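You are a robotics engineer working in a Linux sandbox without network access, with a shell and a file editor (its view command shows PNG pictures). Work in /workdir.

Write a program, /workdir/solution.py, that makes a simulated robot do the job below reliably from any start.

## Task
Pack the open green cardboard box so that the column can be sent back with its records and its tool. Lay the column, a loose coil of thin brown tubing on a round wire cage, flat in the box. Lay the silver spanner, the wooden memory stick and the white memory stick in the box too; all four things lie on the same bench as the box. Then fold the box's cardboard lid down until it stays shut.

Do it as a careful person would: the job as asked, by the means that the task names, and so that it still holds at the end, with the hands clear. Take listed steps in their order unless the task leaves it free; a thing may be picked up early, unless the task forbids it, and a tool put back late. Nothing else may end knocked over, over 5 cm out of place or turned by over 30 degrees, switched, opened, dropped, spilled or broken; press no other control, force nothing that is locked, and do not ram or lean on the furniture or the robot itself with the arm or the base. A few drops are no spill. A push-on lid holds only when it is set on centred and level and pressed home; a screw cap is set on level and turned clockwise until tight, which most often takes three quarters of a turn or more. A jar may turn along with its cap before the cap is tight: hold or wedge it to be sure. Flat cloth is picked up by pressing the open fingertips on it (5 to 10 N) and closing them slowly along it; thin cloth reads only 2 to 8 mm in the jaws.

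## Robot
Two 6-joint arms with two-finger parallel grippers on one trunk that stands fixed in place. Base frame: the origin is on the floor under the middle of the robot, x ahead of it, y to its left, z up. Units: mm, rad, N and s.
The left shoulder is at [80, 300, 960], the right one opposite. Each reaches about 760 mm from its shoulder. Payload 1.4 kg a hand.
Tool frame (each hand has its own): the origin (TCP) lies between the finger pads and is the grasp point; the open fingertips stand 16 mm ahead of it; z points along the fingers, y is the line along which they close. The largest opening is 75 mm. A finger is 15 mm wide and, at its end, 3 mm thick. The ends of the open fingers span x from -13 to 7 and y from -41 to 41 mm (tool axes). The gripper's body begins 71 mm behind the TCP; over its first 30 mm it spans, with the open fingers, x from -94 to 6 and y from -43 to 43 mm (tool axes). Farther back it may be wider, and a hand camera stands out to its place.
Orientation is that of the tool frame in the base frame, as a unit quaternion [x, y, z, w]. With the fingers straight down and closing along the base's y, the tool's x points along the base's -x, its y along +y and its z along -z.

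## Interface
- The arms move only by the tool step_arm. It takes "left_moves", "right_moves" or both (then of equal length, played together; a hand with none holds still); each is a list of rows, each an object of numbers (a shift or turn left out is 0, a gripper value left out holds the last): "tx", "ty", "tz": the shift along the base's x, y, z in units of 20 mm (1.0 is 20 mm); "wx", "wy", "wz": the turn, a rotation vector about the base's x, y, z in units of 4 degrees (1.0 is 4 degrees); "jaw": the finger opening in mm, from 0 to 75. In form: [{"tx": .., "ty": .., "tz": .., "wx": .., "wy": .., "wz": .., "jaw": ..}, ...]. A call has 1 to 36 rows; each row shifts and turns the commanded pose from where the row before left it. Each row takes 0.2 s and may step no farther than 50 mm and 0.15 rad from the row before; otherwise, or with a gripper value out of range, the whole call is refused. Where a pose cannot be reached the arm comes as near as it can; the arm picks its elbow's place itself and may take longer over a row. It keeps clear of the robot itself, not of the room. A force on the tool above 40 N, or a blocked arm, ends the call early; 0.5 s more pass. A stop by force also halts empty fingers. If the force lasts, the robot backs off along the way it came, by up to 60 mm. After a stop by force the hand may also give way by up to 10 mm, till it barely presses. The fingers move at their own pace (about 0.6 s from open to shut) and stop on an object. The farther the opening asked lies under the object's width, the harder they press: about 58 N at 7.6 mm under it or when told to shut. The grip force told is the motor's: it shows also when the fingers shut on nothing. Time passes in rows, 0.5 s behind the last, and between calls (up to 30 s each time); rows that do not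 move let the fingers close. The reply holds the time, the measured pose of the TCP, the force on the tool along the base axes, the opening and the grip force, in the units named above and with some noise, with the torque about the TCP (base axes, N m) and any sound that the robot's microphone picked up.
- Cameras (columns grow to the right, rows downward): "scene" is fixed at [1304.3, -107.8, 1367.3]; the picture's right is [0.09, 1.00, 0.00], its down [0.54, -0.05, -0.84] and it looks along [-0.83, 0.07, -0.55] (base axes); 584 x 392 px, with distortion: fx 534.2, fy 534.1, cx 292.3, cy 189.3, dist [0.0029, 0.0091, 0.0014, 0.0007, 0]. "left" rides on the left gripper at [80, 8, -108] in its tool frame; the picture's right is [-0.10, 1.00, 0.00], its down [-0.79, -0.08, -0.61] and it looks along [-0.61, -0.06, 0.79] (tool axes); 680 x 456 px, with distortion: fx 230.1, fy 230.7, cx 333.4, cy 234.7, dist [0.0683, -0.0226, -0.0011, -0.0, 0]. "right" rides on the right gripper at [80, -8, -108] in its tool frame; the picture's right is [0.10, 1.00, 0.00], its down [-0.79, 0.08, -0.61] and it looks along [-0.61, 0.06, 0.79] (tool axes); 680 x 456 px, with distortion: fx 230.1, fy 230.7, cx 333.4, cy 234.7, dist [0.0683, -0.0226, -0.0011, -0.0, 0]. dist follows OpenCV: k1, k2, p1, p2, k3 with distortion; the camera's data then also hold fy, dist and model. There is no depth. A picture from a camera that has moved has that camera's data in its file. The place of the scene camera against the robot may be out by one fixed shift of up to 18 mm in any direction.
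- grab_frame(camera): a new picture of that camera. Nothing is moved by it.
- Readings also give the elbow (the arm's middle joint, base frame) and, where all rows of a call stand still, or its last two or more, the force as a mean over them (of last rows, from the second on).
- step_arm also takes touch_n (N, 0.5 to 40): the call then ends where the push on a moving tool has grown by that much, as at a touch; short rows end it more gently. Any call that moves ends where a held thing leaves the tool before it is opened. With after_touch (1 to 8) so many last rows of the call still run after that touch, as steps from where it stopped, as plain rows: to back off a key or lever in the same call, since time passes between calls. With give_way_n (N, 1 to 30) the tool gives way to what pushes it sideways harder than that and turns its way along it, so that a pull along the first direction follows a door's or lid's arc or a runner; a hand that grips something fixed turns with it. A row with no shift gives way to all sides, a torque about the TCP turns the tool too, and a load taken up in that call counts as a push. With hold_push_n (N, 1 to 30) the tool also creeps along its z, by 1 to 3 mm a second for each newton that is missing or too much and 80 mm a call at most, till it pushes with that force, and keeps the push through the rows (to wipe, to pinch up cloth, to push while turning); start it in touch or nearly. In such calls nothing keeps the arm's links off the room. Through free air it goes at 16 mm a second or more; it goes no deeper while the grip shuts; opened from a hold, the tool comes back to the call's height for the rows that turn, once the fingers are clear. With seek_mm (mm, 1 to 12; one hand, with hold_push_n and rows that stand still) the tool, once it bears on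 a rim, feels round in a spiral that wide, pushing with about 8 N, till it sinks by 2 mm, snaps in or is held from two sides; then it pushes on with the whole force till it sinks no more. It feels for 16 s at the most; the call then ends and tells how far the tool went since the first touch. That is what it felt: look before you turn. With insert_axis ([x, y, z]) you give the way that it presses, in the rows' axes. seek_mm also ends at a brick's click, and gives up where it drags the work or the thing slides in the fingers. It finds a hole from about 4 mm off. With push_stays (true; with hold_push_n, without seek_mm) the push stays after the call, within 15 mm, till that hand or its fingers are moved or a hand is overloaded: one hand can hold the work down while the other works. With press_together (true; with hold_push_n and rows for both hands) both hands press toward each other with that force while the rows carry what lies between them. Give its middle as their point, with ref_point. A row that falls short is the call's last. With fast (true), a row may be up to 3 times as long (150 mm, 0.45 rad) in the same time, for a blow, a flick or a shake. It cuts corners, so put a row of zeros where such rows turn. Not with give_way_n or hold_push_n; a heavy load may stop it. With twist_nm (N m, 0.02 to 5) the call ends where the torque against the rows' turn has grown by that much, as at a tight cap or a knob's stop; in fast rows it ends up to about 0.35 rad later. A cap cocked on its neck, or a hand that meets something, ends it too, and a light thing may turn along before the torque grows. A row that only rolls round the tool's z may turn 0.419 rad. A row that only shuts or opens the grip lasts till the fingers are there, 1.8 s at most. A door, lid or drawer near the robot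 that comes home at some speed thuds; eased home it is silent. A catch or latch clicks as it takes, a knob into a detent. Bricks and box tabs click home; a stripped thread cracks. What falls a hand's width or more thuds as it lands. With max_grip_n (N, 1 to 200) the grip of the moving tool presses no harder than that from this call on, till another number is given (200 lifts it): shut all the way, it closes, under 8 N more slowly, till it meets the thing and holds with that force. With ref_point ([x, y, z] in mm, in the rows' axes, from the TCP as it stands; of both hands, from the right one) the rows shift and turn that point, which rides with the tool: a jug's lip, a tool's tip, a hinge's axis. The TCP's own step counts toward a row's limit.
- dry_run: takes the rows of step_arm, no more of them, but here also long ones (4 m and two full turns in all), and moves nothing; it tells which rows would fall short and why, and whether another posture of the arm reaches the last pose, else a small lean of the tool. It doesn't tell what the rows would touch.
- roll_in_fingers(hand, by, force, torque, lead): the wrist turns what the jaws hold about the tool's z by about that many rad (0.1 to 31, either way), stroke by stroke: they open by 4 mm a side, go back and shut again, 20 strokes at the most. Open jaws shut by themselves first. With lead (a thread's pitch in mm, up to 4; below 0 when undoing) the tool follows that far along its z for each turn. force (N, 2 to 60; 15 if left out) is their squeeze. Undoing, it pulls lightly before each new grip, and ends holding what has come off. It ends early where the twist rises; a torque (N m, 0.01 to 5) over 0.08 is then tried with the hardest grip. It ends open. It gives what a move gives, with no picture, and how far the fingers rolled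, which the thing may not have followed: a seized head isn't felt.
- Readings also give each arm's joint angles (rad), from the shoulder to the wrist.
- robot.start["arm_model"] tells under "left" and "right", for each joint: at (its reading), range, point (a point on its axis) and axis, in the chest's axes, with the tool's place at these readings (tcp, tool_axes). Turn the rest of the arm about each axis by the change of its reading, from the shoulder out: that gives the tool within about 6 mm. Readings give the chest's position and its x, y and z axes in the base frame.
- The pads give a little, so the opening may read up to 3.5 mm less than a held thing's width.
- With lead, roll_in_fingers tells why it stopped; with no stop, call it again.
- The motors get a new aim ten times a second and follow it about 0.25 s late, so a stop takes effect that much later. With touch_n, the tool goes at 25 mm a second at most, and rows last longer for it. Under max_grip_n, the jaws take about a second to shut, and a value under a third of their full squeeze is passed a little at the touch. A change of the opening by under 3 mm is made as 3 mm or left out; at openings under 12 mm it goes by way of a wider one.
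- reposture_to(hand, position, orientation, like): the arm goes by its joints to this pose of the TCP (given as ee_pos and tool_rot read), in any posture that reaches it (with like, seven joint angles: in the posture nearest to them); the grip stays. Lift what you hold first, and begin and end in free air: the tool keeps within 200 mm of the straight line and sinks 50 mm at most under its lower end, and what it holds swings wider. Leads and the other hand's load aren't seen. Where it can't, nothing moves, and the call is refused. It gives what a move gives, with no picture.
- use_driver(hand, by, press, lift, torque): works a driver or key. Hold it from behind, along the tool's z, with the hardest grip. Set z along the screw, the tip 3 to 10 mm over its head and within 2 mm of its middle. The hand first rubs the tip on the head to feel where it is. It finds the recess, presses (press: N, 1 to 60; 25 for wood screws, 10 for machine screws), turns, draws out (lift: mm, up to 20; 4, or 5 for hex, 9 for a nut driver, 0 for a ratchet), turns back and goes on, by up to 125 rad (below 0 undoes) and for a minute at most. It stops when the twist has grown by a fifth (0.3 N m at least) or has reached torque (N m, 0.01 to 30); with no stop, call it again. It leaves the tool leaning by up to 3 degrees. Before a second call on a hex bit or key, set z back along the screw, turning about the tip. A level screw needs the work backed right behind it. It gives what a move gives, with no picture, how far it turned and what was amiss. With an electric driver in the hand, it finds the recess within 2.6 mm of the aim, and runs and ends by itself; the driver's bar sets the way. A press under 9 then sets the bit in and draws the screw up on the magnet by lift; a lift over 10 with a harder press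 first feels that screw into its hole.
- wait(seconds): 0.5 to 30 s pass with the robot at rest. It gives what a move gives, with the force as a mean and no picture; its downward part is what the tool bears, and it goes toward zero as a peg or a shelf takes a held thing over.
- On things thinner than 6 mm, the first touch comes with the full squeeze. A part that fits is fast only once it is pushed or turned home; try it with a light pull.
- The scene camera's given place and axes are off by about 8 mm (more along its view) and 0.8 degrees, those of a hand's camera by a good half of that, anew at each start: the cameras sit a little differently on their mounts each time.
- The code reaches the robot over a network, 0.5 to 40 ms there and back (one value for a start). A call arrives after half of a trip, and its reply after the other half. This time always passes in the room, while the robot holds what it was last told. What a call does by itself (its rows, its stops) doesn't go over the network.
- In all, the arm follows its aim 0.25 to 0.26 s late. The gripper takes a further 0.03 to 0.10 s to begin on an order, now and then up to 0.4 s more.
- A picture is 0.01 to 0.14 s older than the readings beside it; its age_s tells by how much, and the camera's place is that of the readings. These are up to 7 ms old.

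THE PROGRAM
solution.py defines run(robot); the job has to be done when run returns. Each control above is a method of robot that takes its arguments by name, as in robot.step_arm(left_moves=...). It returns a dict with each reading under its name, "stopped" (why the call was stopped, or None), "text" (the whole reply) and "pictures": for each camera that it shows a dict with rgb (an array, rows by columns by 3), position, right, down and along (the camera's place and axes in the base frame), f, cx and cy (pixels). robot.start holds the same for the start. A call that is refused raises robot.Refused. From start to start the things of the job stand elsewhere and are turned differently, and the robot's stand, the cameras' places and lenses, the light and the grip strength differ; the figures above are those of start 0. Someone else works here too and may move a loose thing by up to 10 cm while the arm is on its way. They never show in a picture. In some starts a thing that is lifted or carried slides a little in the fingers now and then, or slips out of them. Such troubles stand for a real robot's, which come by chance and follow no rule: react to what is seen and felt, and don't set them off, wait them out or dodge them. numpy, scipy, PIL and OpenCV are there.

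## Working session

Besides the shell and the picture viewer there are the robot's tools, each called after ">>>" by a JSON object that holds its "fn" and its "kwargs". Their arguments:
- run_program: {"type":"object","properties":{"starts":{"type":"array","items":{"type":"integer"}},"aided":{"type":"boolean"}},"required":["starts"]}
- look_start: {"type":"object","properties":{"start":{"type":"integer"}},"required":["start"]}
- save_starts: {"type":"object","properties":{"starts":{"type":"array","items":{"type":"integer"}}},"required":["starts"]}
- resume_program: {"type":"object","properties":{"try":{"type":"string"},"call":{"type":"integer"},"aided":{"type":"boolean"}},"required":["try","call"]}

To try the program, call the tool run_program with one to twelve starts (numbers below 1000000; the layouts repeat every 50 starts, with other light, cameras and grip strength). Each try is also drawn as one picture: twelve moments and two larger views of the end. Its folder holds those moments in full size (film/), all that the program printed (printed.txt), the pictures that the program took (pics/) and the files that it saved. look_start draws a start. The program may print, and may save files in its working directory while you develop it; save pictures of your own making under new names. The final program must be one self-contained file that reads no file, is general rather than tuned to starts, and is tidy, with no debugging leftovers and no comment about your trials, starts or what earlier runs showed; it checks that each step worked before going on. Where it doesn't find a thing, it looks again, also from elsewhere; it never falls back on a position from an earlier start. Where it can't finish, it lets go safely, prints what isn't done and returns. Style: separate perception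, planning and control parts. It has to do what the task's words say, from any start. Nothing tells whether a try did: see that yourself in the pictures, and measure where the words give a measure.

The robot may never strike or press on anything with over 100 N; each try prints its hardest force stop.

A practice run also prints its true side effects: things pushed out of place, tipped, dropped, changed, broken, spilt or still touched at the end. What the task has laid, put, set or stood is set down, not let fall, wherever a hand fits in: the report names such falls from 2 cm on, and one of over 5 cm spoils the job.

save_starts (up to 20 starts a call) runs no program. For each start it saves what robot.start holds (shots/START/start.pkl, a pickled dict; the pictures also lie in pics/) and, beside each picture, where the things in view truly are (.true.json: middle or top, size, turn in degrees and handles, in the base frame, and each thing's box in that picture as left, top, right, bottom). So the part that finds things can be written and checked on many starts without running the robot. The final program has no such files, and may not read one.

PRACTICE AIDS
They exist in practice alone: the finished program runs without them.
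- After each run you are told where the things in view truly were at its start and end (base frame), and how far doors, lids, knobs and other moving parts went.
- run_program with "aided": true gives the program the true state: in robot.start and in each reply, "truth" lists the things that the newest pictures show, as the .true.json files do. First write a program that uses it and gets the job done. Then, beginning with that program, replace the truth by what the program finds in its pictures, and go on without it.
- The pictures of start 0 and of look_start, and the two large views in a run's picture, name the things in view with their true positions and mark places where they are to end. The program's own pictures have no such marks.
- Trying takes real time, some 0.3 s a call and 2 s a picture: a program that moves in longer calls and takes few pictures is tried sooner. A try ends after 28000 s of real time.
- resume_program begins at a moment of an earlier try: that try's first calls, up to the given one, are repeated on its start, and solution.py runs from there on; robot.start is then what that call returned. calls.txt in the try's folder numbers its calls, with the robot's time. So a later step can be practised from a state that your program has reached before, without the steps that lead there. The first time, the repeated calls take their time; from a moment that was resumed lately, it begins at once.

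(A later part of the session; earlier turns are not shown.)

```bash
cd /workdir; cat src/g_grasp.py src/e_clear.py src/j_look.py
```

```text
# ======================================================================================
# Planning: how to take a thing and where to lay it
# ======================================================================================

HOVER = 40.0                            # the last stretch to a thing or to the floor is straight
RELEASE = 14.0                          # by so much the fingers open to let go
PINCH = np.array([1.0, 0.0, 12.0])      # where the fingertips meet a flat thing, in the tool frame


def shortfall(value, wanted):
    """A cost that is 0 from the wanted value on, 30 at zero, and steep below."""
    return 30 * (np.maximum(wanted - value, 0) / wanted) ** 2 + 30 * np.maximum(-value, 0) / wanted


def tip_depth(rot, jaw):
    """How far the lowest corner of the fingertips is below the TCP."""
    return np.max(-rot[..., 2, :] @ corners((-5, 6), (-jaw / 2 - 2, jaw / 2 + 2), (FINGER_TIP,)).T, -1)


def way_out(rot):
    """The direction in which the hand comes to a place and leaves it."""
    return unit(UP - 0.35 * rot[..., 2])


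def pose_cost(kinematics, world, poses, jaw, ground, budget):
    """The cost of being near joint limits and obstacles in poses (position, rotation) of shape (k, n, ...)."""
    q, room = kinematics.solve(*poses)
    cost = shortfall(room.min(0), 0.25)
    worth = cost < budget
    centres, radii = arm_balls(kinematics, q[:, worth], hand_balls(jaw))
    above = np.where(radii > 8, centres[..., 2] - ground, np.inf)
    gaps = np.minimum(world.gaps(centres, radii), above + 4 - radii)
    cost[worth] += shortfall(gaps.min((0, 2)), 20)
    cost[~worth] += 150
    return cost


def hover(pose, share=1.0):
    return pose[0] + share * HOVER * way_out(pose[1]), pose[1]


def with_hover(p, rot):
    return np.array([p, hover((p, rot))[0]]), np.array([rot, rot])


def grasp_pose(thing, choice):
    """Choices (heading, pitch, roll, offset) as tool poses, and the thing's pose in the tool frame after the grip."""
    heading, pitch, roll, offset = np.moveaxis(choice, -1, 0)
    kind, rot = thing.kind, tool_rotation(heading, pitch, roll)
    level = transposed(tool_rotation(0.0, pitch))
    if kind is COLUMN:
        to_wall = np.where(offset < 0, -1, 1)[..., None] * np.array([0, (CAGE_INNER + CAGE_OUTER) / 2, 0]) + 2 * UP
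        hold = -rotate(level, to_wall), level @ turn(2, thing.yaw - heading)
        return (thing.centre + rotate(turn(2, heading), to_wall), rot), hold
    along = (kind.grip_at + kind.grip_range * offset)[..., None] * np.array([1.0, 0, 0])
    p = thing.centre + along @ thing.frame[1].T - rot @ PINCH
    p[..., 2] = thing.ground + tip_depth(rot, kind.grip_width)
    to_pinch = (p + rot @ PINCH - thing.centre) * UP + along
    squared = level @ turn(2, np.pi * (np.cos(heading - thing.yaw) < 0))
    return (p, rot), (PINCH - rotate(squared, to_pinch), squared)


def grasp_cost(kinematics, world, thing, choice):
    heading, pitch, roll, offset = choice.T
    kind = thing.kind
    if kind is COLUMN:
        from_tag = np.abs(wrap(heading + np.where(offset < 0, -1, 1) * np.pi / 2 - thing.yaw))
        cost = (roll / DEG) ** 2 / 3 + (pitch / DEG - 15) ** 2 / 400 + shortfall(from_tag - 45 * DEG, 25 * DEG)
    else:
        skew = wrap(2 * (heading - thing.yaw)) / 2
        cost = (roll / DEG) ** 2 / 14 + (skew / DEG) ** 2 / 70 + (pitch / DEG - 5) ** 2 / 250 + 6 * offset ** 2
    return cost + pose_cost(kinematics, world, with_hover(*grasp_pose(thing, choice)[0]), kind.opening, thing.ground, 60 - cost)


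def lay_pose(box, kind, hold, choice):
    """Choices (x, y, heading, pitch, roll) as tool poses at which the thing or a finger meets the box's floor.

    Pitch and roll are the thing's. Also returns the thing's poses, and how far its centre has yet to settle."""
    x, y, heading, pitch, roll = np.moveaxis(choice, -1, 0)
    thing_rot = turn(2, heading) @ turn(0, roll) @ turn(1, pitch)
    rot = thing_rot @ transposed(hold[1])
    slope = np.abs(thing_rot[..., 2, :]) * kind.size / 2
    centre = box.world(np.stack([x, y, 0 * x], -1))
    thing_depth = slope[..., 2] + (np.hypot if kind is COLUMN else np.add)(slope[..., 0], slope[..., 1])
    finger_depth = tip_depth(rot, kind.grip_width) + rotate(rot, hold[0])[..., 2]
    centre[..., 2] = FLOOR_Z + np.maximum(thing_depth, finger_depth)
    return (centre - rotate(rot, hold[0]), rot), (centre, thing_rot), centre[..., 2] - FLOOR_Z - kind.size[2] / 2


def lay_cost(kinematics, world, kind, hold, choice):
    pose, (centre, thing_rot), settle = lay_pose(world.box, kind, hold, choice)
    cost = 0.3 * settle + settle ** 2 / (60 if kind is COLUMN else 25) + (choice[:, 3:] ** 2).sum(1) * 20
    balls = thing_balls(kind)[::2 if kind is COLUMN else 1]
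    points = balls[:, :3] @ transposed(thing_rot) + centre[:, None]
    gaps = (BOX_HALF - CARD - np.abs(world.box.local(points)[..., :2])).min(-1) - balls[:, 3]
    for other in world.things:
        gaps = np.minimum(gaps, THING_SCALE * (thing_distance(replace(other, centre=other.centre + 50 * UP), points) - balls[:, 3]))
    cost += shortfall(gaps.min(1), 14) + np.maximum(gaps.mean(1) - 14, 0) / 20       # packed close, things leave room
    return cost + pose_cost(kinematics, world, with_hover(*pose), kind.grip_width + RELEASE, FLOOR_Z, 70 - cost)


def lay_bounds(kind, slot=None):
    span = BOX_HALF - CARD - min(kind.size[:2]) / 2
    low, high = [*-span, -np.pi, -0.45, -0.6], [*span, np.pi, 0.45, 0.6]
    if slot is not None:
        low[0], high[0] = np.array(slot) * span[0]
    return low, high


GRASP_BOUNDS = [-np.pi, -25 * DEG, -25 * DEG, -1], [np.pi, 55 * DEG, 25 * DEG, 1]


def best_grasps(kinematics, world, thing, rng):
    """Some good grasps, and the cost of the best."""
    grasps = rng.uniform(*GRASP_BOUNDS, (4000, 4))
    grasps[:, 2] *= rng.random(len(grasps))
    costs = grasp_cost(kinematics, world, thing, grasps)
    return grasps[np.argsort(costs)[:60]], costs.min()


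@dataclass
class Transfer:
    grasp: np.ndarray
    lay: np.ndarray
    grasp_cost: float
    lay_cost: float

    @property
    def cost(self):
        return self.grasp_cost + self.lay_cost


def plan_transfer(kinematics, world, thing, rng, slot=None, seed=None):
    """A grasp and a place on the box's floor that suit each other; slot bounds the place along the box, from -1 to 1."""
    def costs(choice):
        hold = grasp_pose(thing, choice[:, :4])[1]
        return grasp_cost(kinematics, world, thing, choice[:, :4]), lay_cost(kinematics, world, thing.kind, hold, choice[:, 4:])

    low, high = (a + b for a, b in zip(GRASP_BOUNDS, lay_bounds(thing.kind, slot)))
    grasps = best_grasps(kinematics, world, thing, rng)[0]
    lays = rng.uniform(low[4:], high[4:], (12000, 5))
    lays[:, 3:] *= rng.random((len(lays), 1))
    starts = np.hstack([grasps[rng.integers(len(grasps), size=len(lays))], lays])
    if seed is not None:
        starts[0] = np.r_[seed.grasp, seed.lay]
    best = refine(lambda choice: sum(costs(choice)), starts, low, high, rng)[0]
    return Transfer(best[:4], best[4:], *(float(part[0]) for part in costs(best[None])))


def plan_lay(kinematics, world, kind, hold, seed, slot, rng):
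    """Where and how to lay a thing that is held: as the seed says if that is still good."""
    def cost(choice):
        return lay_cost(kinematics, world, kind, hold, choice)

    low, high = lay_bounds(kind, slot)
    lays = rng.uniform(low, high, (6000, 5))
    lays[:, 3:] *= rng.random((len(lays), 1))
    best, least = refine(cost, np.vstack([seed, lays]), low, high, rng)
    return best if least < cost(seed[None])[0] - 1.5 else seed


# ======================================================================================
# Planning: clearance
# ======================================================================================

BEAM_FRONT, BEAM_TOP = 150.0, 905.0      # the beam that carries the arms
THING_SCALE = 1.5                       # grazing a thing matters less than shoving the box
# Balls (x, y, z, radius) that fill the hand, in the tool frame; a finger's y counts from its pad.
FINGER_BALLS = np.array(
    [(x, 1.5, 13.5, 2.5) for x in (4, -3)] + [(x, 3, 2, 3.5) for x in (3, -5, -12)]
    + [(x, 5, -12, 6) for x in (1, -10, -20)] + [(x, 8, -28, 9) for x in (-2, -18, -34)]
    + [(-4, 13, -44, 12), (-28, 11, -44, 11), (-52, 9, -46, 10)]
    + [(-7, 18, -58, 14), (-34, 14, -58, 12), (-60, 11, -58, 11), (-85, 9, -58, 9)], float)
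BODY_BALLS = np.array(
    [(x, y, -76, 13) for x in (-84, -58, -30, -4) for y in (-33, 33)]
    + [(x, y, -74, 13) for x in (-84, -4) for y in (-11, 11)] + [(-44, 0, -74, 16)]
    + [(-80, y, -102, 17) for y in (-15, 15)] + [(-44, 0, z, 31) for z in (-105, -130, -155, -180)]
    + [(x, 0, -114, 8) for x in (-4, 12, 28, 44, 60)] + [(72, 0, -114, 11), (86, 0, -114, 20)], float)
# Balls on the arm's links: (joint that they start from, link whose axes they use, x, y, z, radius).
LINK_BALLS = ([(0, 0, 0, 0, z, 42) for z in (90, 150, 210, 264)]
              + [(1, 1, -58 + 0.24 * z, 0, z, 37) for z in (30, 70, 110, 150, 185, 220)]
              + [(2, 2, 0, y, 0, 35) for y in (-14, 14)]
              + [(3, 2, x, 0, z, r) for x in (-48, -80) for z, r in ((0, 36), (-32, 28))])


def hand_balls(jaw):
    fingers = FINGER_BALLS + [0, jaw / 2, 0, 0]
    return np.vstack([fingers, fingers * [1, -1, 1, 1], BODY_BALLS])


def thing_balls(kind):
    """Balls that fill a thing, in its own frame."""
    length, width, height = kind.size
    if kind is COLUMN:
        radius = (CAGE_OUTER - CAGE_INNER) / 2
        return np.array([((CAGE_OUTER - radius) * np.cos(a), (CAGE_OUTER - radius) * np.sin(a), z, radius)
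                         for a in np.arange(28) * 2 * np.pi / 28 for z in (radius - height / 2, height / 2 - radius)])
    radius = height / 2
    return np.array([(x, y, 0, radius) for y in (radius - width / 2, width / 2 - radius)
                     for x in np.linspace(radius - length / 2, length / 2 - radius, int(length / 20) + 2)])


def arm_balls(kinematics, q, tool_balls):
    """Centres (..., n, 3) and radii (n) of the balls of a whole arm; the tool's come first."""
    places, rotations = kinematics.chain(q)
    tool = tool_balls[:, :3] @ transposed(rotations[-1]) + places[-1][..., None, :]
    links = np.stack([places[j] + rotations[k] @ np.array(ball[:3], float) for j, k, *ball in LINK_BALLS], -2)
    return np.concatenate([tool, links], -2), np.r_[tool_balls[:, 3], [ball[-1] for ball in LINK_BALLS]]


def outside(*gaps):
    """Signed distance to a solid that is bounded along axes at right angles, from the gap on each."""
    return np.sqrt(sum(np.maximum(g, 0) ** 2 for g in gaps)) + np.minimum(np.maximum.reduce(gaps), 0)


def wall_distance(box, points):
    x, y, z = np.moveaxis(box.local(points), -1, 0)
    middle = BOX_HALF - CARD / 2
    return outside(np.abs(outside(np.abs(x) - middle[0], np.abs(y) - middle[1])) - CARD / 2, z - RIM_Z)


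def lid_distance(box, points, angle=None):
    origin, rot = box.lid_frame(angle)
    x, y, z = np.moveaxis((points - origin) @ rot, -1, 0)
    return outside(np.abs(x) - BOX_HALF[0], np.abs(y - LID_LENGTH / 2) - LID_LENGTH / 2, np.abs(z) - CARD / 2)


def thing_distance(thing, points):
    x, y, z = np.moveaxis((points - thing.centre) @ thing.frame[1], -1, 0)
    length, width, height = thing.kind.size
    if thing.kind is COLUMN:
        radial = np.hypot(x, y)
        tag = outside(np.maximum(x - CAGE_INNER, TAG_INNER - x), np.abs(y) - TAG_HALF)
        return outside(np.minimum(np.maximum(radial - CAGE_OUTER, CAGE_INNER - radial), tag), z - height / 2)
    return outside(np.abs(x) - length / 2, np.abs(y) - width / 2, z - height / 2)


@dataclass
class World:
    """What is known of the bench, and what an arm has to keep clear of."""
    box: Box
    things: list
    front: float = 0.0                  # the x of the bench's edge
    home: Box = None                    # where the box belongs
    other_arm: tuple = None             # centres and radii of its balls

    def gaps(self, centres, radii, lid=True):
        """From balls to everything but the bench and the box's floor. Things count as farther off than they are."""
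        nearest = np.minimum(wall_distance(self.box, centres), outside(centres[..., 0] - BEAM_FRONT, centres[..., 2] - BEAM_TOP))
        nearest = (np.minimum(nearest, lid_distance(self.box, centres)) if lid else nearest) - radii
        for thing in self.things:
            nearest = np.minimum(nearest, THING_SCALE * (thing_distance(thing, centres) - radii))
        return nearest

    def other_arm_distance(self, points):
        centres, radii = self.other_arm
        squares = (points ** 2).sum(-1)[..., None] - 2 * points @ centres.T + (centres ** 2).sum(-1)
        return (np.sqrt(np.maximum(squares, 0)) - radii).min(-1)


class Body:
    """An arm in its world, with a given opening and what it holds."""

    def __init__(self, kinematics, world, jaw, load=None):
        self.kinematics, self.world = kinematics, world
        self.balls = hand_balls(jaw) if load is None else np.vstack([hand_balls(jaw), load])

    def gaps(self, q):
        centres, radii = arm_balls(self.kinematics, q, self.balls)
        gaps = np.minimum(self.world.gaps(centres, radii), centres[..., 2] - FLOOR_Z - radii)
        gaps[..., ::3] = np.minimum(gaps[..., ::3], self.world.other_arm_distance(centres[..., ::3, :]) - radii[::3] - 30)
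        return gaps

    def clearance(self, q):
        return self.gaps(q).min(-1)


# ======================================================================================
# Planning: where to look from
# ======================================================================================

def plan_look(body, mount, points, distance, steepness, near, earlier, rng):
    """Angles from which the hand's camera has points in plain view, from about a distance and steeply enough.

    They are like the near angles and unlike the earlier ones."""
    kin = body.kinematics

    def cost(q):
        tool = kin.forward(q)
        eye, axes = chained(tool, mount)
        local = (points - eye[:, None]) @ axes
        x, y = np.moveaxis(np.arctan2(local[..., :2], local[..., 2:]), -1, 0)
        total = 150 * np.mean(np.maximum(np.abs(x) - 0.8, 0) ** 2 + np.maximum(np.abs(y + 0.3) - 0.35, 0) ** 2, 1)
        total += (4 * np.linalg.norm(local.mean(1), axis=1) / distance - 4) ** 2 + sweep(q - near) / 150
        total += 60 * np.maximum(steepness - np.arcsin(unit(eye - points.mean(0))[:, 2]), 0) ** 2 + shortfall(-tool[1][:, 2, 2], 0.4)
        total += 20 * np.mean(np.any([rays_hit(solid, eye[:, None], points, 1) for solid in card_solids(body.world.box)], 0), 1)
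        total += sum(10 * np.exp(-np.sum((q - other) ** 2, 1) / 0.6) for other in earlier)
        worth = total <= np.percentile(total, 30)
        total[worth] += 3 * shortfall(body.clearance(q[worth]), 50)
        return total + 100 * ~worth

    low, high = kin.low + 0.2, kin.high - 0.2
    low[0], high[0] = -1.3, 1.3
    samples = np.vstack([rng.uniform(low, high, (5000, 6)), np.clip(near + rng.normal(size=(1000, 6)) * 0.3, low, high)])
    return refine(cost, samples, low, high, rng, rounds=10)[0]
```

```bash
cd /workdir; cat src/d2_things.py src/i_stage.py
```

```text
# ======================================================================================
# Perception: the things
# ======================================================================================

BENCH_AREA = np.array([[260.0, -600.0], [800.0, 620.0]])
ORANGE, WHITE, METAL, LABEL, PLAIN = range(5)       # what a spot may look like


def around(centre, reach):
    return np.array([centre[:2] - reach, centre[:2] + reach])


def ramp(values, zero, one):
    return np.clip((values - zero) / (one - zero), 0, 1)


def patch(x0, x1, y0, y1, step=3.5):
    return corners(np.linspace(x0, x1, int((x1 - x0) / step) + 1), np.linspace(y0, y1, int((y1 - y0) / step) + 1), [0])[:, :2]


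def arc(radius, count, x=0.0):
    angles = np.arange(count) * 2 * np.pi / count
    return np.column_stack([x + radius * np.cos(angles), radius * np.sin(angles)])


def border(x0, x1, half):
    """Strips just outside the long sides and the back of a stick's body."""
    return [patch(x0, x1, half + 2, half + 6), patch(x0, x1, -half - 6, -half - 2), patch(x0 - 6, x0 - 2, -half, half)]


@dataclass(frozen=True)
class Template:
    """How a thing looks from above: parts (look, weight, points), and strips round it that do not have its look."""
    height: float
    parts: list
    strips: list
    threshold: float


TEMPLATES = {
    COLUMN: Template(17, [(ORANGE, 0.25, np.vstack([arc(r, 48)[k * 12:k * 12 + 12] for r in (72, 74, 76)])) for k in range(4)],
                     [arc(40, 24), arc(105, 48)], 0.35),
    SPANNER: Template(4, [(METAL, 0.25, patch(-52, -2, -3, 3, 3)), (METAL, 0.25, patch(2, 50, -3, 3, 3)),
                          (METAL, 0.25, arc(5.5, 8, -62)), (METAL, 0.25, np.vstack([patch(52, 64, y, y) for y in (-7, 7)]))],
                      [patch(-48, 42, 8, 12, 4), patch(-48, 42, -12, -8, 4), patch(-82, -75, -4, 4), patch(75, 82, -4, 4)], 0.45),
    WOODEN_STICK: Template(9, [(ORANGE, 0.45, patch(-30, -8, -8.5, 8.5)), (ORANGE, 0.45, patch(-4, 18, -8.5, 8.5)),
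                               (METAL, 0.1, patch(23, 31, -4, 4))], border(-32, 20, 10.5) + [patch(24, 28, -10, 10)], 0.5),
    WHITE_STICK: Template(7, [(WHITE, 0.375, patch(-21, -8, -8, 8, 3)), (WHITE, 0.375, patch(-5, 8, -8, 8, 3)),
                              (METAL, 0.25, patch(12, 21, -4.5, 4.5, 3))], border(-22.5, 9.5, 9.5) + [patch(25, 29, -8, 8)], 0.35),
}


def card_solids(box):
    """The box's four walls and its lid, a little thickened."""
    (origin, rot, low, high), lid = box_solids(box)
    solids = [(*lid[:2], lid[2] - 3, lid[3] + 3)]
    for axis, end in np.ndindex(2, 2):
        bounds = np.array([low - 3, high + 3])
        bounds[1 - end, axis] = bounds[end, axis] + (CARD + 6) * (1 - 2 * end)
        solids.append((origin, rot, *bounds))
    return solids


def in_sight(view, box, points):
    """The pixels of points, and whether neither the robot nor the box hides them."""
    local = view.local(points)
    pixels = view.lens.project(local)
    seen = view.lens.sees(pixels) & (local[..., 2] > 30) & (sample(view.hidden, pixels) == 0)
    for solid in card_solids(box):
        seen[seen] = ~rays_hit(solid, view.pose[0], points[seen], 1)
    return pixels, seen


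def bench_front(views, box):
    """The x of the bench's front edge: the line along y across which the light changes most."""
    xs = np.arange(240, 560, 2.0)
    points = corners(xs, np.arange(-500, 400, 6), [BENCH_Z]).reshape(len(xs), -1, 3)
    change, count = 0, 30
    for view in views:
        pixels, seen = in_sight(view, box, points)
        light, seen = np.log(sample(view.colour, pixels) + 0.03), seen & ~box.holds(points)
        both = seen[4:] & seen[:-4]
        change += np.sum(np.minimum(np.abs(light[4:] - light[:-4]).max(-1), 0.25) * both, 1)
        count += both.sum(1)
    return xs[2 + np.argmax(ndimage.uniform_filter1d(change / count, 3))]


def local_median(values, seen, size):
    """The median round each spot, with unseen spots filled from the nearest seen ones."""
    nearest = ndimage.distance_transform_edt(~seen[::4, ::4], return_distances=False, return_indices=True)
    coarse = ndimage.median_filter(values[::4, ::4][tuple(nearest)], size // 4 | 1, mode="nearest")
    return cv2.resize(coarse, None, fx=4, fy=4)[:values.shape[0], :values.shape[1]]


class TopView:
    """What some views show of a level plane: how much each spot has of each look. Rows run along x."""

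    STEP = 1.5

    def __init__(self, views, box, area, height, known=()):
        self.low, self.box, self.height = area[0], box, height
        xs, ys = (np.arange(a, b, self.STEP, dtype=np.float32) for a, b in area.T)
        self.points = np.stack([*np.meshgrid(xs, ys, indexing="ij"), np.full((len(xs), len(ys)), height, np.float32)], -1)
        self.in_box = box.holds(self.points)
        looks, weights = np.zeros((len(xs), len(ys), 5), np.float32), np.zeros((len(xs), len(ys)), np.float32)
        for view in views:
            eye, (pixels, seen) = view.pose[0], in_sight(view, box, self.points)
            for thing in known:
                near = seen & (np.abs(self.points - thing.centre).max(-1) < thing.kind.size[0])
                seen[near] = ~self.covered(thing, eye, self.points[near])
            if seen[::4, ::4].sum() > 20:
                weight = seen * (view.lens.focal[0] * (eye[2] - height) / np.sum((self.points - eye) ** 2, -1)) ** 2
                looks += weight[..., None] * self.looks_of(sample(view.colour, pixels), seen)
                weights += weight
        self.maps = np.dstack([looks / np.maximum(weights, 1e-9)[..., None], weights > 0]).astype(np.float32)

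    def covered(self, thing, eye, points):
        """Whether the eye sees a thing in the direction of points."""
        shares = (thing.ground + np.array([0, 0.5, 1]) * thing.kind.size[2] - self.height) / (eye[2] - self.height)
        return thing_distance(thing, points + shares[:, None, None] * (eye - points)).min(0) < 4

    def looks_of(self, colour, seen):
        red, green, blue = np.moveaxis(cv2.GaussianBlur(colour, (0, 0), 0.7), -1, 0)
        light, tint = np.log(0.3 * red + 0.6 * green + 0.1 * blue + 0.03), (blue - 0.75 * green - 0.25 * red) / (green + 0.05)
        verdure = (green - 0.7 * red - 0.3 * blue) / (green + 0.03)
        ground_light, ground_tint, ground_verdure = (local_median(values, seen, int(66 / self.STEP)) for values in (light, tint, verdure))
        lighter, bluer = light - ground_light, tint - ground_tint
        not_card = ramp(verdure / np.maximum(ground_verdure, 0.04), 0.75, 0.45)
        orange = ramp((red - blue) / (red + blue + 0.05), 0.06, 0.22) * (red > 1.1 * green)
        grey = ramp(tint, 0.16, 0.1) * ramp(tint, -0.12, -0.06) * ramp(np.abs(red - green) / (green + 0.05), 0.2, 0.1)
        white = np.clip(bluer / 0.045 + np.clip(lighter / 0.2, -1.2, 0.8), 0, 1) * ramp(light, -1.5, -1.0)
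        metal = np.clip(np.maximum(np.abs(lighter) / 0.25, bluer / 0.05) - 0.15, 0, 1)
        white = grey * np.where(self.in_box, not_card * ramp(lighter, 0.1, 0.4), white)
        metal = grey * np.where(self.in_box, not_card, metal)
        on_bench = ramp(ground_light, -0.9, -0.6) * ramp(ground_tint, 0.035, 0.02)
        plain = ramp(np.abs(bluer), 0.05, 0.02) * ramp(np.abs(lighter + 0.1), 0.6, 0.25) * on_bench
        return np.dstack([orange, white, metal, white * metal, plain])

    def read(self, look, points, poses):
        """For each pose (x, y, yaw): the mean look over those of the points that are seen, and their share."""
        world = points @ transposed(turn(2, poses[:, 2])[:, :2, :2]) + poses[:, None, :2]
        pixels = ((world - self.low) / self.STEP)[..., ::-1].astype(np.float32)
        value, seen = (cv2.remap(np.ascontiguousarray(self.maps[..., k]), pixels, None, cv2.INTER_LINEAR).mean(1) for k in (look, -1))
        return value / np.maximum(seen, 0.3), seen

    def scores(self, template, poses):
        parts, shares = np.array([self.read(look, points, poses) for look, _, points in template.parts]).transpose(1, 0, 2)
        weights = np.array([weight for _, weight, _ in template.parts])
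        main = [k for k, part in enumerate(template.parts) if part[1] == weights.max()]
        strips = np.array([self.read(template.parts[0][0], points, poses)[0] for points in template.strips])
        score = 0.7 * weights @ parts + 0.3 * parts[main].min(0) - 0.7 * strips.mean(0) - 0.3 * strips.max(0)
        plain = np.sort([self.read(PLAIN, points, poses)[0] for points in template.strips], axis=0)
        alone = 0.5 + 0.5 * plain[-1] if template.parts[0][0] == ORANGE else ramp(0.15 * plain[0] + 0.85 * plain[1:].mean(0), 0.2, 0.85)
        return score * np.where(self.box.holds(poses), 1, alone) * np.minimum(weights @ shares / 0.7, 1)

    def best_near(self, kind, pose, rng):
        span = np.array([10, 10, 15 * DEG])
        pose, cost = refine(lambda trial: -self.scores(TEMPLATES[kind], trial), pose[None], pose - span, pose + span, rng, rounds=7)
        return pose, -cost

    def find(self, kind, rng):
        """The pose (x, y, yaw) at which the maps are most like the thing, and its score."""
        template = TEMPLATES[kind]
        look = self.maps[..., template.parts[0][0]]
        if kind is COLUMN:
            spots, yaws = self.points[::4, ::4].reshape(-1, 3), [0]
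        else:
            plain = np.where(self.in_box, 1, cv2.blur(self.maps[..., PLAIN], (25, 25)))
            merit = (cv2.GaussianBlur(look, (0, 0), 2) * plain)[::3, ::3].ravel()
            spots, yaws = self.points[::3, ::3].reshape(-1, 3)[np.argsort(-merit)[:1200]], np.arange(36) * 10 * DEG
        poses = np.vstack([spots * [1, 1, 0] + [0, 0, yaw] for yaw in yaws])
        scores = np.concatenate([self.scores(template, poses[k:k + 20000]) for k in range(0, len(poses), 20000)])
        found = []
        for _ in range(3):
            first = poses[np.argmax(scores)]
            found.append(self.best_near(kind, first, rng))
            scores[(np.linalg.norm(poses[:, :2] - first[:2], axis=1) < 25) & (np.cos(poses[:, 2] - first[2]) > 0)] = -1
        return max(found, key=lambda pair: pair[1])


def tag_direction(views, box, centre):
    """The direction from the column's centre to its tag."""
    top = TopView(views, box, around(centre, CAGE_OUTER), centre[2] + CAGE_HEIGHT / 2)
    poses = centre * [1, 1, 0] + corners([0], [0], np.arange(120) * 3 * DEG)
    tag, beside = (top.read(LABEL, patch(x0, x1, 2 - TAG_HALF, TAG_HALF - 2), poses)[0]
                   for x0, x1 in ((TAG_INNER + 3, CAGE_INNER - 3), (TAG_INNER - 11, TAG_INNER - 5)))
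    return poses[np.argmax(tag - 0.5 * beside), 2]


def find_thing(kind, views, box, area, known, rng):
    """The thing of this kind in an area, or None; and its score. Known things are not taken for it."""
    template = TEMPLATES[kind]
    pose, score = TopView(views, box, area, BENCH_Z + template.height, known).find(kind, rng)
    if score < template.threshold:
        return None, score
    centre = np.array([*pose[:2], (FLOOR_Z if box.holds(pose) else BENCH_Z) + kind.size[2] / 2])
    return Thing(kind, centre, tag_direction(views, box, centre) if kind is COLUMN else pose[2]), score


def is_there(thing, views, box, rng):
    """Whether views show at least a fair likeness of a thing at its place."""
    top = TopView(views, box, around(thing.centre, 50 + thing.kind.size[0] / 2), BENCH_Z + TEMPLATES[thing.kind].height)
    return top.best_near(thing.kind, np.array([*thing.centre[:2], thing.yaw]), rng)[1] > 0.2


# ======================================================================================
# Planning: where the box has to stand, and how to slide it there
# ======================================================================================

SLIDE_OPENING = 56.0
FIRM_STAND = 105.0                      # how far behind the bench's edge the box's centre is to stay
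WORK_DEPTH = 385.0                      # behind so deep a strip of the bench stands other equipment
HANDY_X = 500.0                         # here the arms reach best into the box
TURNS = np.array([0, 20, -20, 35, -35, 55, -55, 75, -75, 100, -100]) * DEG


def between(first, last, share):
    return Box(*(a + share * (b - a) for a, b in zip(astuple(first), astuple(last))))


def wall_pose(box, choice):
    """Choices (wall, place along it, flip, pitch) as tool poses with the top of a wall between the fingers."""
    wall, place, flip, pitch = np.moveaxis(choice, -1, 0)
    wall, half = np.round(wall), BOX_HALF - CARD / 2
    x, y = np.where(wall, wall, place) * half[0], np.where(wall, place, -1) * half[1]
    heading = box.yaw + np.pi / 2 * wall + np.pi * (flip < 0)
    return box.world(np.stack([x, y, 0 * x + RIM_Z - 10], -1)), tool_rotation(heading, pitch)


def plan_slide(kinematics, world, goal, rng):
    """A grip on a wall or on the lid (a pose in the box's frame) by which the hand can slide the box to the goal; and its cost."""
    boxes = [between(world.box, replace(goal, lid=world.box.lid), share) for share in np.linspace(0, 1, 4)]

    def best(pose_of, low, high):
        def cost(choice):
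            steps = [(World(box, []), pose_of(box, choice), SLIDE_OPENING, 20, 20) for box in boxes]
            return steps_cost(kinematics, steps, (steps[0][1][0][:, 2] - RIM_Z + 10) / 25)

        choice, least = refine(cost, rng.uniform(low, high, (1500, len(low))), low, high, rng, rounds=6)
        return chained(inverted(world.box.frame), pose_of(world.box, choice)), least

    return min(best(wall_pose, [-1.49, -0.85, -1, -25 * DEG], [1.49, 0.85, 1, 65 * DEG]),
               best(lid_pose, [-1, 18, -np.pi, -1, 0, 0], [1, 18, np.pi, 1, 0, 0]), key=lambda pair: pair[1])


def plan_legs(arms, world, goal, rng, halvings=2):
    """Slides (hand, grip, place) that bring the box to the goal, and their cost; a hard one is split in two."""
    plans = {hand: plan_slide(kinematics, world, goal, rng) for hand, kinematics in arms.items()}
    hand = min(plans, key=lambda each: plans[each][1])
    legs, cost = [(hand, plans[hand][0], goal)], plans[hand][1]
    if cost > 10 and halvings and abs(goal.yaw - world.box.yaw) > 25 * DEG:
        midway = between(world.box, replace(goal, lid=world.box.lid), 0.5)
        first, first_cost = plan_legs(arms, world, midway, rng, halvings - 1)
        second, second_cost = plan_legs(arms, replace(world, box=midway), goal, rng, halvings - 1)
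        if first_cost + second_cost + 5 < cost:
            return first + second, first_cost + second_cost + 5
    return legs, cost


def free_place(world, wanted):
    """The place nearest to the wanted one to which the box can slide without meeting anything, or None."""
    edge = np.linspace(-1, 1, 13)
    rim = np.vstack([corners(edge, (-1, 1), [0]), corners((-1, 1), edge, [0])]) * [*BOX_HALF, 1] + (BENCH_Z + 3) * UP
    shares = np.linspace(0, 1, 15)
    shifts = corners(np.arange(-150, 61, 10), np.arange(-120, 121, 10), [0])
    swept = np.array([between(world.box, wanted, share).world(rim) for share in shares])
    swept = swept + shifts[:, None, None] * shares[:, None, None]
    blocked = swept[..., 0].max((1, 2)) > max(world.front + WORK_DEPTH, swept[0, 0, :, 0].max() + 3)
    blocked |= wanted.x + shifts[:, 0] < min(world.front + FIRM_STAND, world.box.x)
    for thing in world.things:
        if not world.box.holds(thing.centre):
            gaps = thing_distance(thing, swept).min(2)
            blocked |= (gaps.min(1) < min(16, gaps[0, 0] - 3)) | (gaps[:, -1] < min(50, gaps[0, 0]))
    free = shifts[~blocked]
    if not len(free):
        return None
    x, y, _ = free[np.argmin(np.linalg.norm(free, axis=1))]
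    return replace(wanted, x=wanted.x + x, y=wanted.y + y)


def moved_world(world, box):
    """The world after the box has been slid, with what is in it."""
    def moved(thing):
        return Thing(thing.kind, box.world(world.box.local(thing.centre)), thing.yaw + box.yaw - world.box.yaw)

    return replace(world, box=box, things=[moved(thing) if world.box.holds(thing.centre) else thing for thing in world.things])


def stands(world, side):
    """Ways in which the box could stand, each with the effort of getting it so and back; the least first."""
    box, home = world.box, world.home
    places = [(box, 0)]
    for x, y in ((box.x - 20, box.y), (max(HANDY_X, world.front + FIRM_STAND), 40 * side)):
        for place in filter(None, (free_place(world, Box(x, y, box.yaw + angle, box.lid)) for angle in TURNS)):
            turns, shift = abs(place.yaw - box.yaw), np.hypot(place.x - box.x, place.y - box.y)
            if turns > 0 or shift > 25:
                places.append((place, 6 + (turns + abs(place.yaw - home.yaw) - abs(box.yaw - home.yaw)) / (25 * DEG) + shift / 60))
    wide = [(replace(place, lid=LID_WIDE), effort + 4) for place, effort in places if box.lid < LID_WIDE - 8 * DEG]
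    return sorted(places + wide, key=lambda pair: pair[1])


def slide_cost(arms, world, goal, rng):
    if astuple(goal)[:3] == astuple(world.box)[:3]:
        return 0
    return plan_legs(arms, replace(world, box=replace(world.box, lid=goal.lid)), goal, rng)[1]


@dataclass
class Stage:
    box: Box
    hand: str
    slot: tuple
    cost: float


def plan_stage(arms, world, thing, slots, rng):
    """The best stand of the box, hand and slot for laying a thing; slots maps each to a cost that it brings later."""
    others = replace(world, things=[other for other in world.things if other.kind is not thing.kind])
    alone = replace(others, box=replace(world.box, x=world.box.x + 2000))
    reach = {hand: best_grasps(kinematics, alone, thing, rng)[1] for hand, kinematics in arms.items()}
    hands = [hand for hand in arms if reach[hand] < min(reach.values()) + 8]
    best = Stage(world.box, hands[0], next(iter(slots)), np.inf)
    for box, effort in stands(world, np.sign(thing.centre[1])):
        for hand in hands:
            for slot, later in slots.items():
                if effort + later + reach[hand] + 5 < best.cost:
                    cost = effort + later + plan_transfer(arms[hand], moved_world(others, box), thing, rng, slot).cost
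                    if cost < best.cost:
                        stage = Stage(box, hand, slot, cost + 0.5 * slide_cost(arms, world, box, rng))
                        best = min(best, stage, key=lambda each: each.cost)
    return best


def column_slots(arms, world, rng):
    """Both ends of the box as slots for the column, each with the cost of laying the spanner beside it."""
    slots = dict.fromkeys(((-1, -0.5), (0.5, 1)), 0)
    things = {thing.kind: thing for thing in world.things}
    if SPANNER in things and not world.box.holds(things[SPANNER].centre):
        for slot in slots:
            centre = world.box.world(np.array([np.mean(slot) * (BOX_HALF[0] - CAGE_OUTER), 0, FLOOR_Z + CAGE_HEIGHT / 2]))
            later = replace(world, things=list({**things, COLUMN: Thing(COLUMN, centre)}.values()))
            slots[slot] = plan_stage(arms, later, things[SPANNER], {None: 0}, rng).cost
    return slots
```

```bash
cd /workdir; cat dev/dbg.py dev/logs.py dev/redo.py dev/build.sh; ls dev
```

```text
# ---- development tracing
import pickle, time, traceback
np.set_printoptions(precision=1, suppress=True, linewidth=220)
NAMES = {COLUMN: 'capillary column', SPANNER: '10 mm spanner', WOODEN_STICK: 'wooden memory stick', WHITE_STICK: 'white memory stick'}
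D = type('D', (), dict(th={}, job=None, log=[], npic=0, ncall=0, fresh=set()))
def note(r):
    for t in r.get('truth') or []:
        n = t['name'] + ('T' if 'top' in t else ''); D.th[n] = t
def tbox():
    l, b = D.th.get('column box lid'), D.th.get('column box')
    if l is None or b is None: return None
    return Box(b['centre'][0], b['centre'][1], b['yaw'] * DEG, l['now'] * DEG)
def tt(kind):
    t = D.th.get(NAMES[kind])
    return t and Thing(kind, np.array(t['centre'], float), (t['yaw'] + (0 if 'spanner' in t['name'] else 90)) * DEG)
def P(*a): print(f"[{D.job.link.reading['t']:5.0f} c{D.ncall} p{D.npic}]", *a, file=open('trace.txt', 'a'))
def _picture(self, camera):
    r = self.robot.grab_frame(camera=camera); note(r); D.npic += 1; D.ncall += 1
    D.log.append((camera, r['pictures'][camera], {k: v for k, v in self.reading.items() if k not in ('pictures', 'text', 'truth', 'arm_model')},
                  dict(D.th), D.job.eyes.calibration.mean.copy(), D.job.eyes.calibration.cov.copy(), dict(D.job.loads), dict(D.job.things)))
    return r['pictures'][camera]
Link.picture = _picture
_step = Link.step
def step(self, hand, rows, **o):
    D.ncall += 1
    s = _step(self, hand, rows, **o)
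    if self.reading.get('heard'): P('HEARD', self.reading['heard'])
    if 'short' in self.reading['text']: P('SHORT', [l for l in self.reading['text'].split('\n') if 'short' in l])
    return s
Link.step = step
_settle = Eyes.settle
def settle(self, view, fit):
    ok = _settle(self, view, fit); b, t = self.box, tbox()
    e = '' if t is None else np.array([b.x - t.x, b.y - t.y, wrap(b.yaw - t.yaw) / DEG, (b.lid - t.lid) / DEG])
    x = '' if view.camera == 'scene' else f'off {self.calibration.offsets(view.camera) / DEG} doubt {self.calibration.doubt(view.camera, view.angles[view.camera]):.1f}'
    if view.camera != 'scene' or not ok or fit.surprise > 12: P(f'   fit {view.camera} {"ok " if ok else "BAD"} n{fit.count} {fit.share:.2f} s{fit.surprise:.0f} err', e, x)
    return ok
Eyes.settle = settle
_find_thing = find_thing
def find_thing(kind, views, box, area, known, rng):
    th, sc = _find_thing(kind, views, box, area, known, rng); t, tb = tt(kind), tbox(); e = ''
    if th is not None and t is not None and tb is not None:
        e = f'err {(th.centre - box.world(tb.local(t.centre)))[:2]} yaw {wrap(th.yaw - t.yaw) / DEG:.0f}'
    P(f'   spot {kind.name} {[v.camera[0] for v in views]} {sc:.2f}', None if th is None else th.centre[:2], e)
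    return th, sc
_is_there = is_there
def is_there(thing, views, box, rng):
    sc = [TopView(v, box, around(thing.centre, 50 + thing.kind.size[0] / 2), BENCH_Z + TEMPLATES[thing.kind].height).best_near(thing.kind, np.array([*thing.centre[:2], thing.yaw]), np.random.default_rng(0))[1] for v in (views, views[:1], views[1:])]
    r = _is_there(thing, views, box, rng); P('   is_there', r, np.round(sc, 2).tolist()); return r
def traced(cls, name, after=None):
    f = getattr(cls, name)
    def g(self, *a, **k):
        if not after: P(name, *[x.name if isinstance(x, Kind) else (np.array([x.x, x.y, x.yaw / DEG, x.lid / DEG]) if isinstance(x, Box) else x) for x in a if not isinstance(x, (np.ndarray, list)) and not (isinstance(x, tuple) and isinstance(x[0], np.ndarray))])
        r = f(self, *a, **k)
        if after: P('  ', name, after(self))
        return r
    setattr(cls, name, g)
for n in ('survey', 'pack', 'pick', 'lay', 'slide_leg', 'swing_lid', 'recover', 'shut_lid'): traced(Job, n)
def st(a): return f"{a.hand} p {a.pose[0]} miss {a.miss} F {a.link.reading[a.hand + '_ft_force']} jaw {a.jaw}"
for n in ('touch_down', 'grip', 'open', 'settle'): traced(Arm, n, st)
_correct = Arm.correct
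def correct(self):
    if np.linalg.norm(self.miss) > 10: P('   BIGMISS', st(self))
    _correct(self)
Arm.correct = correct
_travel = Job.travel
def travel(self, hand, goal, jaw=None, halt=False):
    t0 = self.link.reading['t']; _travel(self, hand, goal, jaw, halt); a = self.arms[hand]
    P(f'   travel {st(a)} clear {self.body(hand, a.jaw).clearance(a.angles):.0f} {self.link.reading["t"] - t0:.0f}s')
Job.travel = travel
_pt = plan_transfer
_ps = plan_stage
def show(name, fmt):
    f = globals()[name]
    def g(*a, **k):
        import sys
        r = f(*a, **k)
        if sys._getframe(1).f_code.co_name in ('pack', 'plan_pick', 'lay', 'slide_box', 'swing_lid', '<dictcomp>'): P('  ', name, fmt(r))
        return r
    globals()[name] = g
show('plan_transfer', lambda r: f'{r.grasp_cost:.0f}+{r.lay_cost:.0f} grasp {r.grasp[:3] / DEG} {r.grasp[3]:.2f} lay {r.lay[:2]} {r.lay[2:] / DEG}')
show('plan_stage', lambda r: f'{r.hand} {r.slot} {r.cost:.0f}')
show('plan_legs', lambda r: f'{r[1]:.0f} {[(l[0], l[1][0]) for l in r[0]]}')
show('plan_swing', lambda r: f'{r[1]:.0f} {np.round(r[0], 2).tolist()}')
show('plan_lay', lambda r: f'{r[:2]} {r[2:] / DEG}')
_Job_init = Job.__init__
_persist = Job.persist
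_sb = Setback.__init__
Setback.__init__ = lambda self, m: (P('SETBACK', m), _sb(self, m))[1]
def init(self, robot):
    note(robot.start); _Job_init(self, robot); D.job = self
Job.__init__ = init
_run = run
def run(robot):
    t0 = time.time()
    try: _run(robot)
    except Exception: P(traceback.format_exc()); print('CRASH', traceback.format_exc()[-300:])
    for e in D.log: e[1]['rgb'] = cv2.imencode('.png', np.ascontiguousarray(e[1]['rgb']))[1]
    def plain(o): return {(k.name if isinstance(k, Kind) else k): ((v.kind.name, v.hold) if isinstance(v, Load) else (v.centre, v.yaw)) for k, v in o.items()}
    pickle.dump(([(*e[:6], plain(e[6]), plain(e[7])) for e in D.log], robot.start), open('log.pkl', 'wb'))
    P(f'real {time.time() - t0:.0f}s cpu {time.process_time():.0f}s')
from lib import *
import pickle,glob,sys
NAMES = {COLUMN: 'capillary column', SPANNER: '10 mm spanner', WOODEN_STICK: 'wooden memory stick', WHITE_STICK: 'white memory stick'}
BYNAME={k.name:k for k in KINDS}
def tbox(th):
    l, b = th.get('column box lid'), th.get('column box')
    return Box(b['centre'][0], b['centre'][1], b['yaw'] * DEG, l['now'] * DEG)
def tt(th,kind):
    t = th.get(NAMES[kind])
    return t and Thing(kind, np.array(t['centre'], float), (t['yaw'] + (0 if 'spanner' in t['name'] else 90)) * DEG)
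class Run:
    def __init__(s,name):
        s.dir=glob.glob(f'/workdir/runs/{name}*')[0];s.log,s.start=pickle.load(open(s.dir+'/log.pkl','rb'))
    def rgb(s,n): return cv2.imdecode(s.log[n-1][1]['rgb'],1)
    def view(s,n,after=True):
        cam,pic,reading,th,mean,cov,loads,things=s.log[n-1]
        if after and n<len(s.log): mean,cov=s.log[n][4:6]
        E=Eyes(s.start);E.calibration.mean,E.calibration.cov=mean.copy(),cov.copy();E.mount_known=set(HANDS);E.box_known=True
        for c,p,*_ in s.log[:n]:
            if c==cam and ('white' not in p):
                p['white']=bench_colour(dict(p,rgb=cv2.imdecode(p['rgb'],1)))
            if c==cam and p['white'] is not None: E.whites[cam]=p['white']
        L={h:Load(BYNAME[k],hold,None,None,None).balls for h,(k,hold) in loads.items()}
        s.E,s.th,s.things=E,th,{BYNAME[k]:Thing(BYNAME[k],*v) for k,v in things.items()}
        return E.view(cam,dict(pic,rgb=s.rgb(n)),reading,L)
def sheet(ims,cols,path,scale=1):
    h=max(i.shape[0] for i in ims);w=max(i.shape[1] for i in ims)
    ims=[np.pad(i,((0,h-i.shape[0]),(0,w-i.shape[1]),(0,0))) for i in ims]
    ims+=[0*ims[0]]*(-len(ims)%cols)
    im=np.vstack([np.hstack(ims[k:k+cols]) for k in range(0,len(ims),cols)])
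    cv2.imwrite(path,cv2.resize(im,None,fx=scale,fy=scale,interpolation=cv2.INTER_AREA)[...,::-1])
if __name__=='__main__':
    r=Run(sys.argv[1]);ims=[]
    for n in sys.argv[2:]:
        im=r.rgb(int(n)).copy();cv2.putText(im,n,(5,20),0,.7,(255,255,0),2);ims.append(im)
    sheet(ims,2 if len(ims)<=4 else 3,'/workdir/view/s.png',1 if len(ims)<=4 else .75)
# re-run single-view detections of logged runs
from logs import *
import re,lib
np.set_printoptions(precision=0,suppress=True,linewidth=200)
for k in KINDS: lib.TEMPLATES[k]=replace(TEMPLATES[k],threshold=-9)
for name in sys.argv[1:]:
    r=Run(name);t=open(r.dir+'/trace.txt').read();o=name+': '
    for n,k,sc in re.findall(r"p(\d+)\]    spot (.*?) \['[lr]'\] ([\d.]+)",t):
        n=int(n);kind=BYNAME[k];v=r.view(n);th=tt(r.th,kind);tb=tbox(r.th);b=r.E.box
        c=b.world(tb.local(th.centre));known=[x for kk,x in r.things.items() if kk is not kind]
        f,s=find_thing(kind,[v],b,around(c,40+kind.size[0]/2),known,np.random.default_rng(0))
        s2=find_thing(kind,[v],b,around(c,200),known+[Thing(kind,c,th.yaw)],np.random.default_rng(0))[1]
        o+=f"{k[:4]}{'B' if tb.holds(th.centre) else ''} {n} {sc}>{s:.2f}({s2:.2f}) e{np.linalg.norm((f.centre-c)[:2]):.0f} a{wrap(f.yaw-th.yaw)/DEG:.0f} | "
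    print(o)
#!/bin/bash
cd /workdir; cat src/[a-z]*.py > dev/lib.py
if [ -n "$1" ]; then cat dev/lib.py $1 > solution.py; else cp dev/lib.py solution.py; fi
build.sh
cal1.py
cal2.py
cal3.py
cal4.py
camerr.py
col1.py
crop1.py
dbg.py
det0.py
det1.py
det2.py
exp2.py
exp3.py
exp4.py
exp5.py
exp_base.py
feas.py
feas2.py
feas3.py
feas4.py
feas5.py
feas6.out
feas6.py
fr1.py
fr2.py
front.pkl
kin0.py
lib.py
logs.py
ov1.py
ov2.py
redo.py
sheet.py
t1.py
t2.py
t3.py
t4.py
t5.py
t6.py
t7.py
tag.pkl
truth.py
views.pkl
x1.py
x2.py
x3.py
x4.py
x5.py
x6.py
x7.py
x8.py
```

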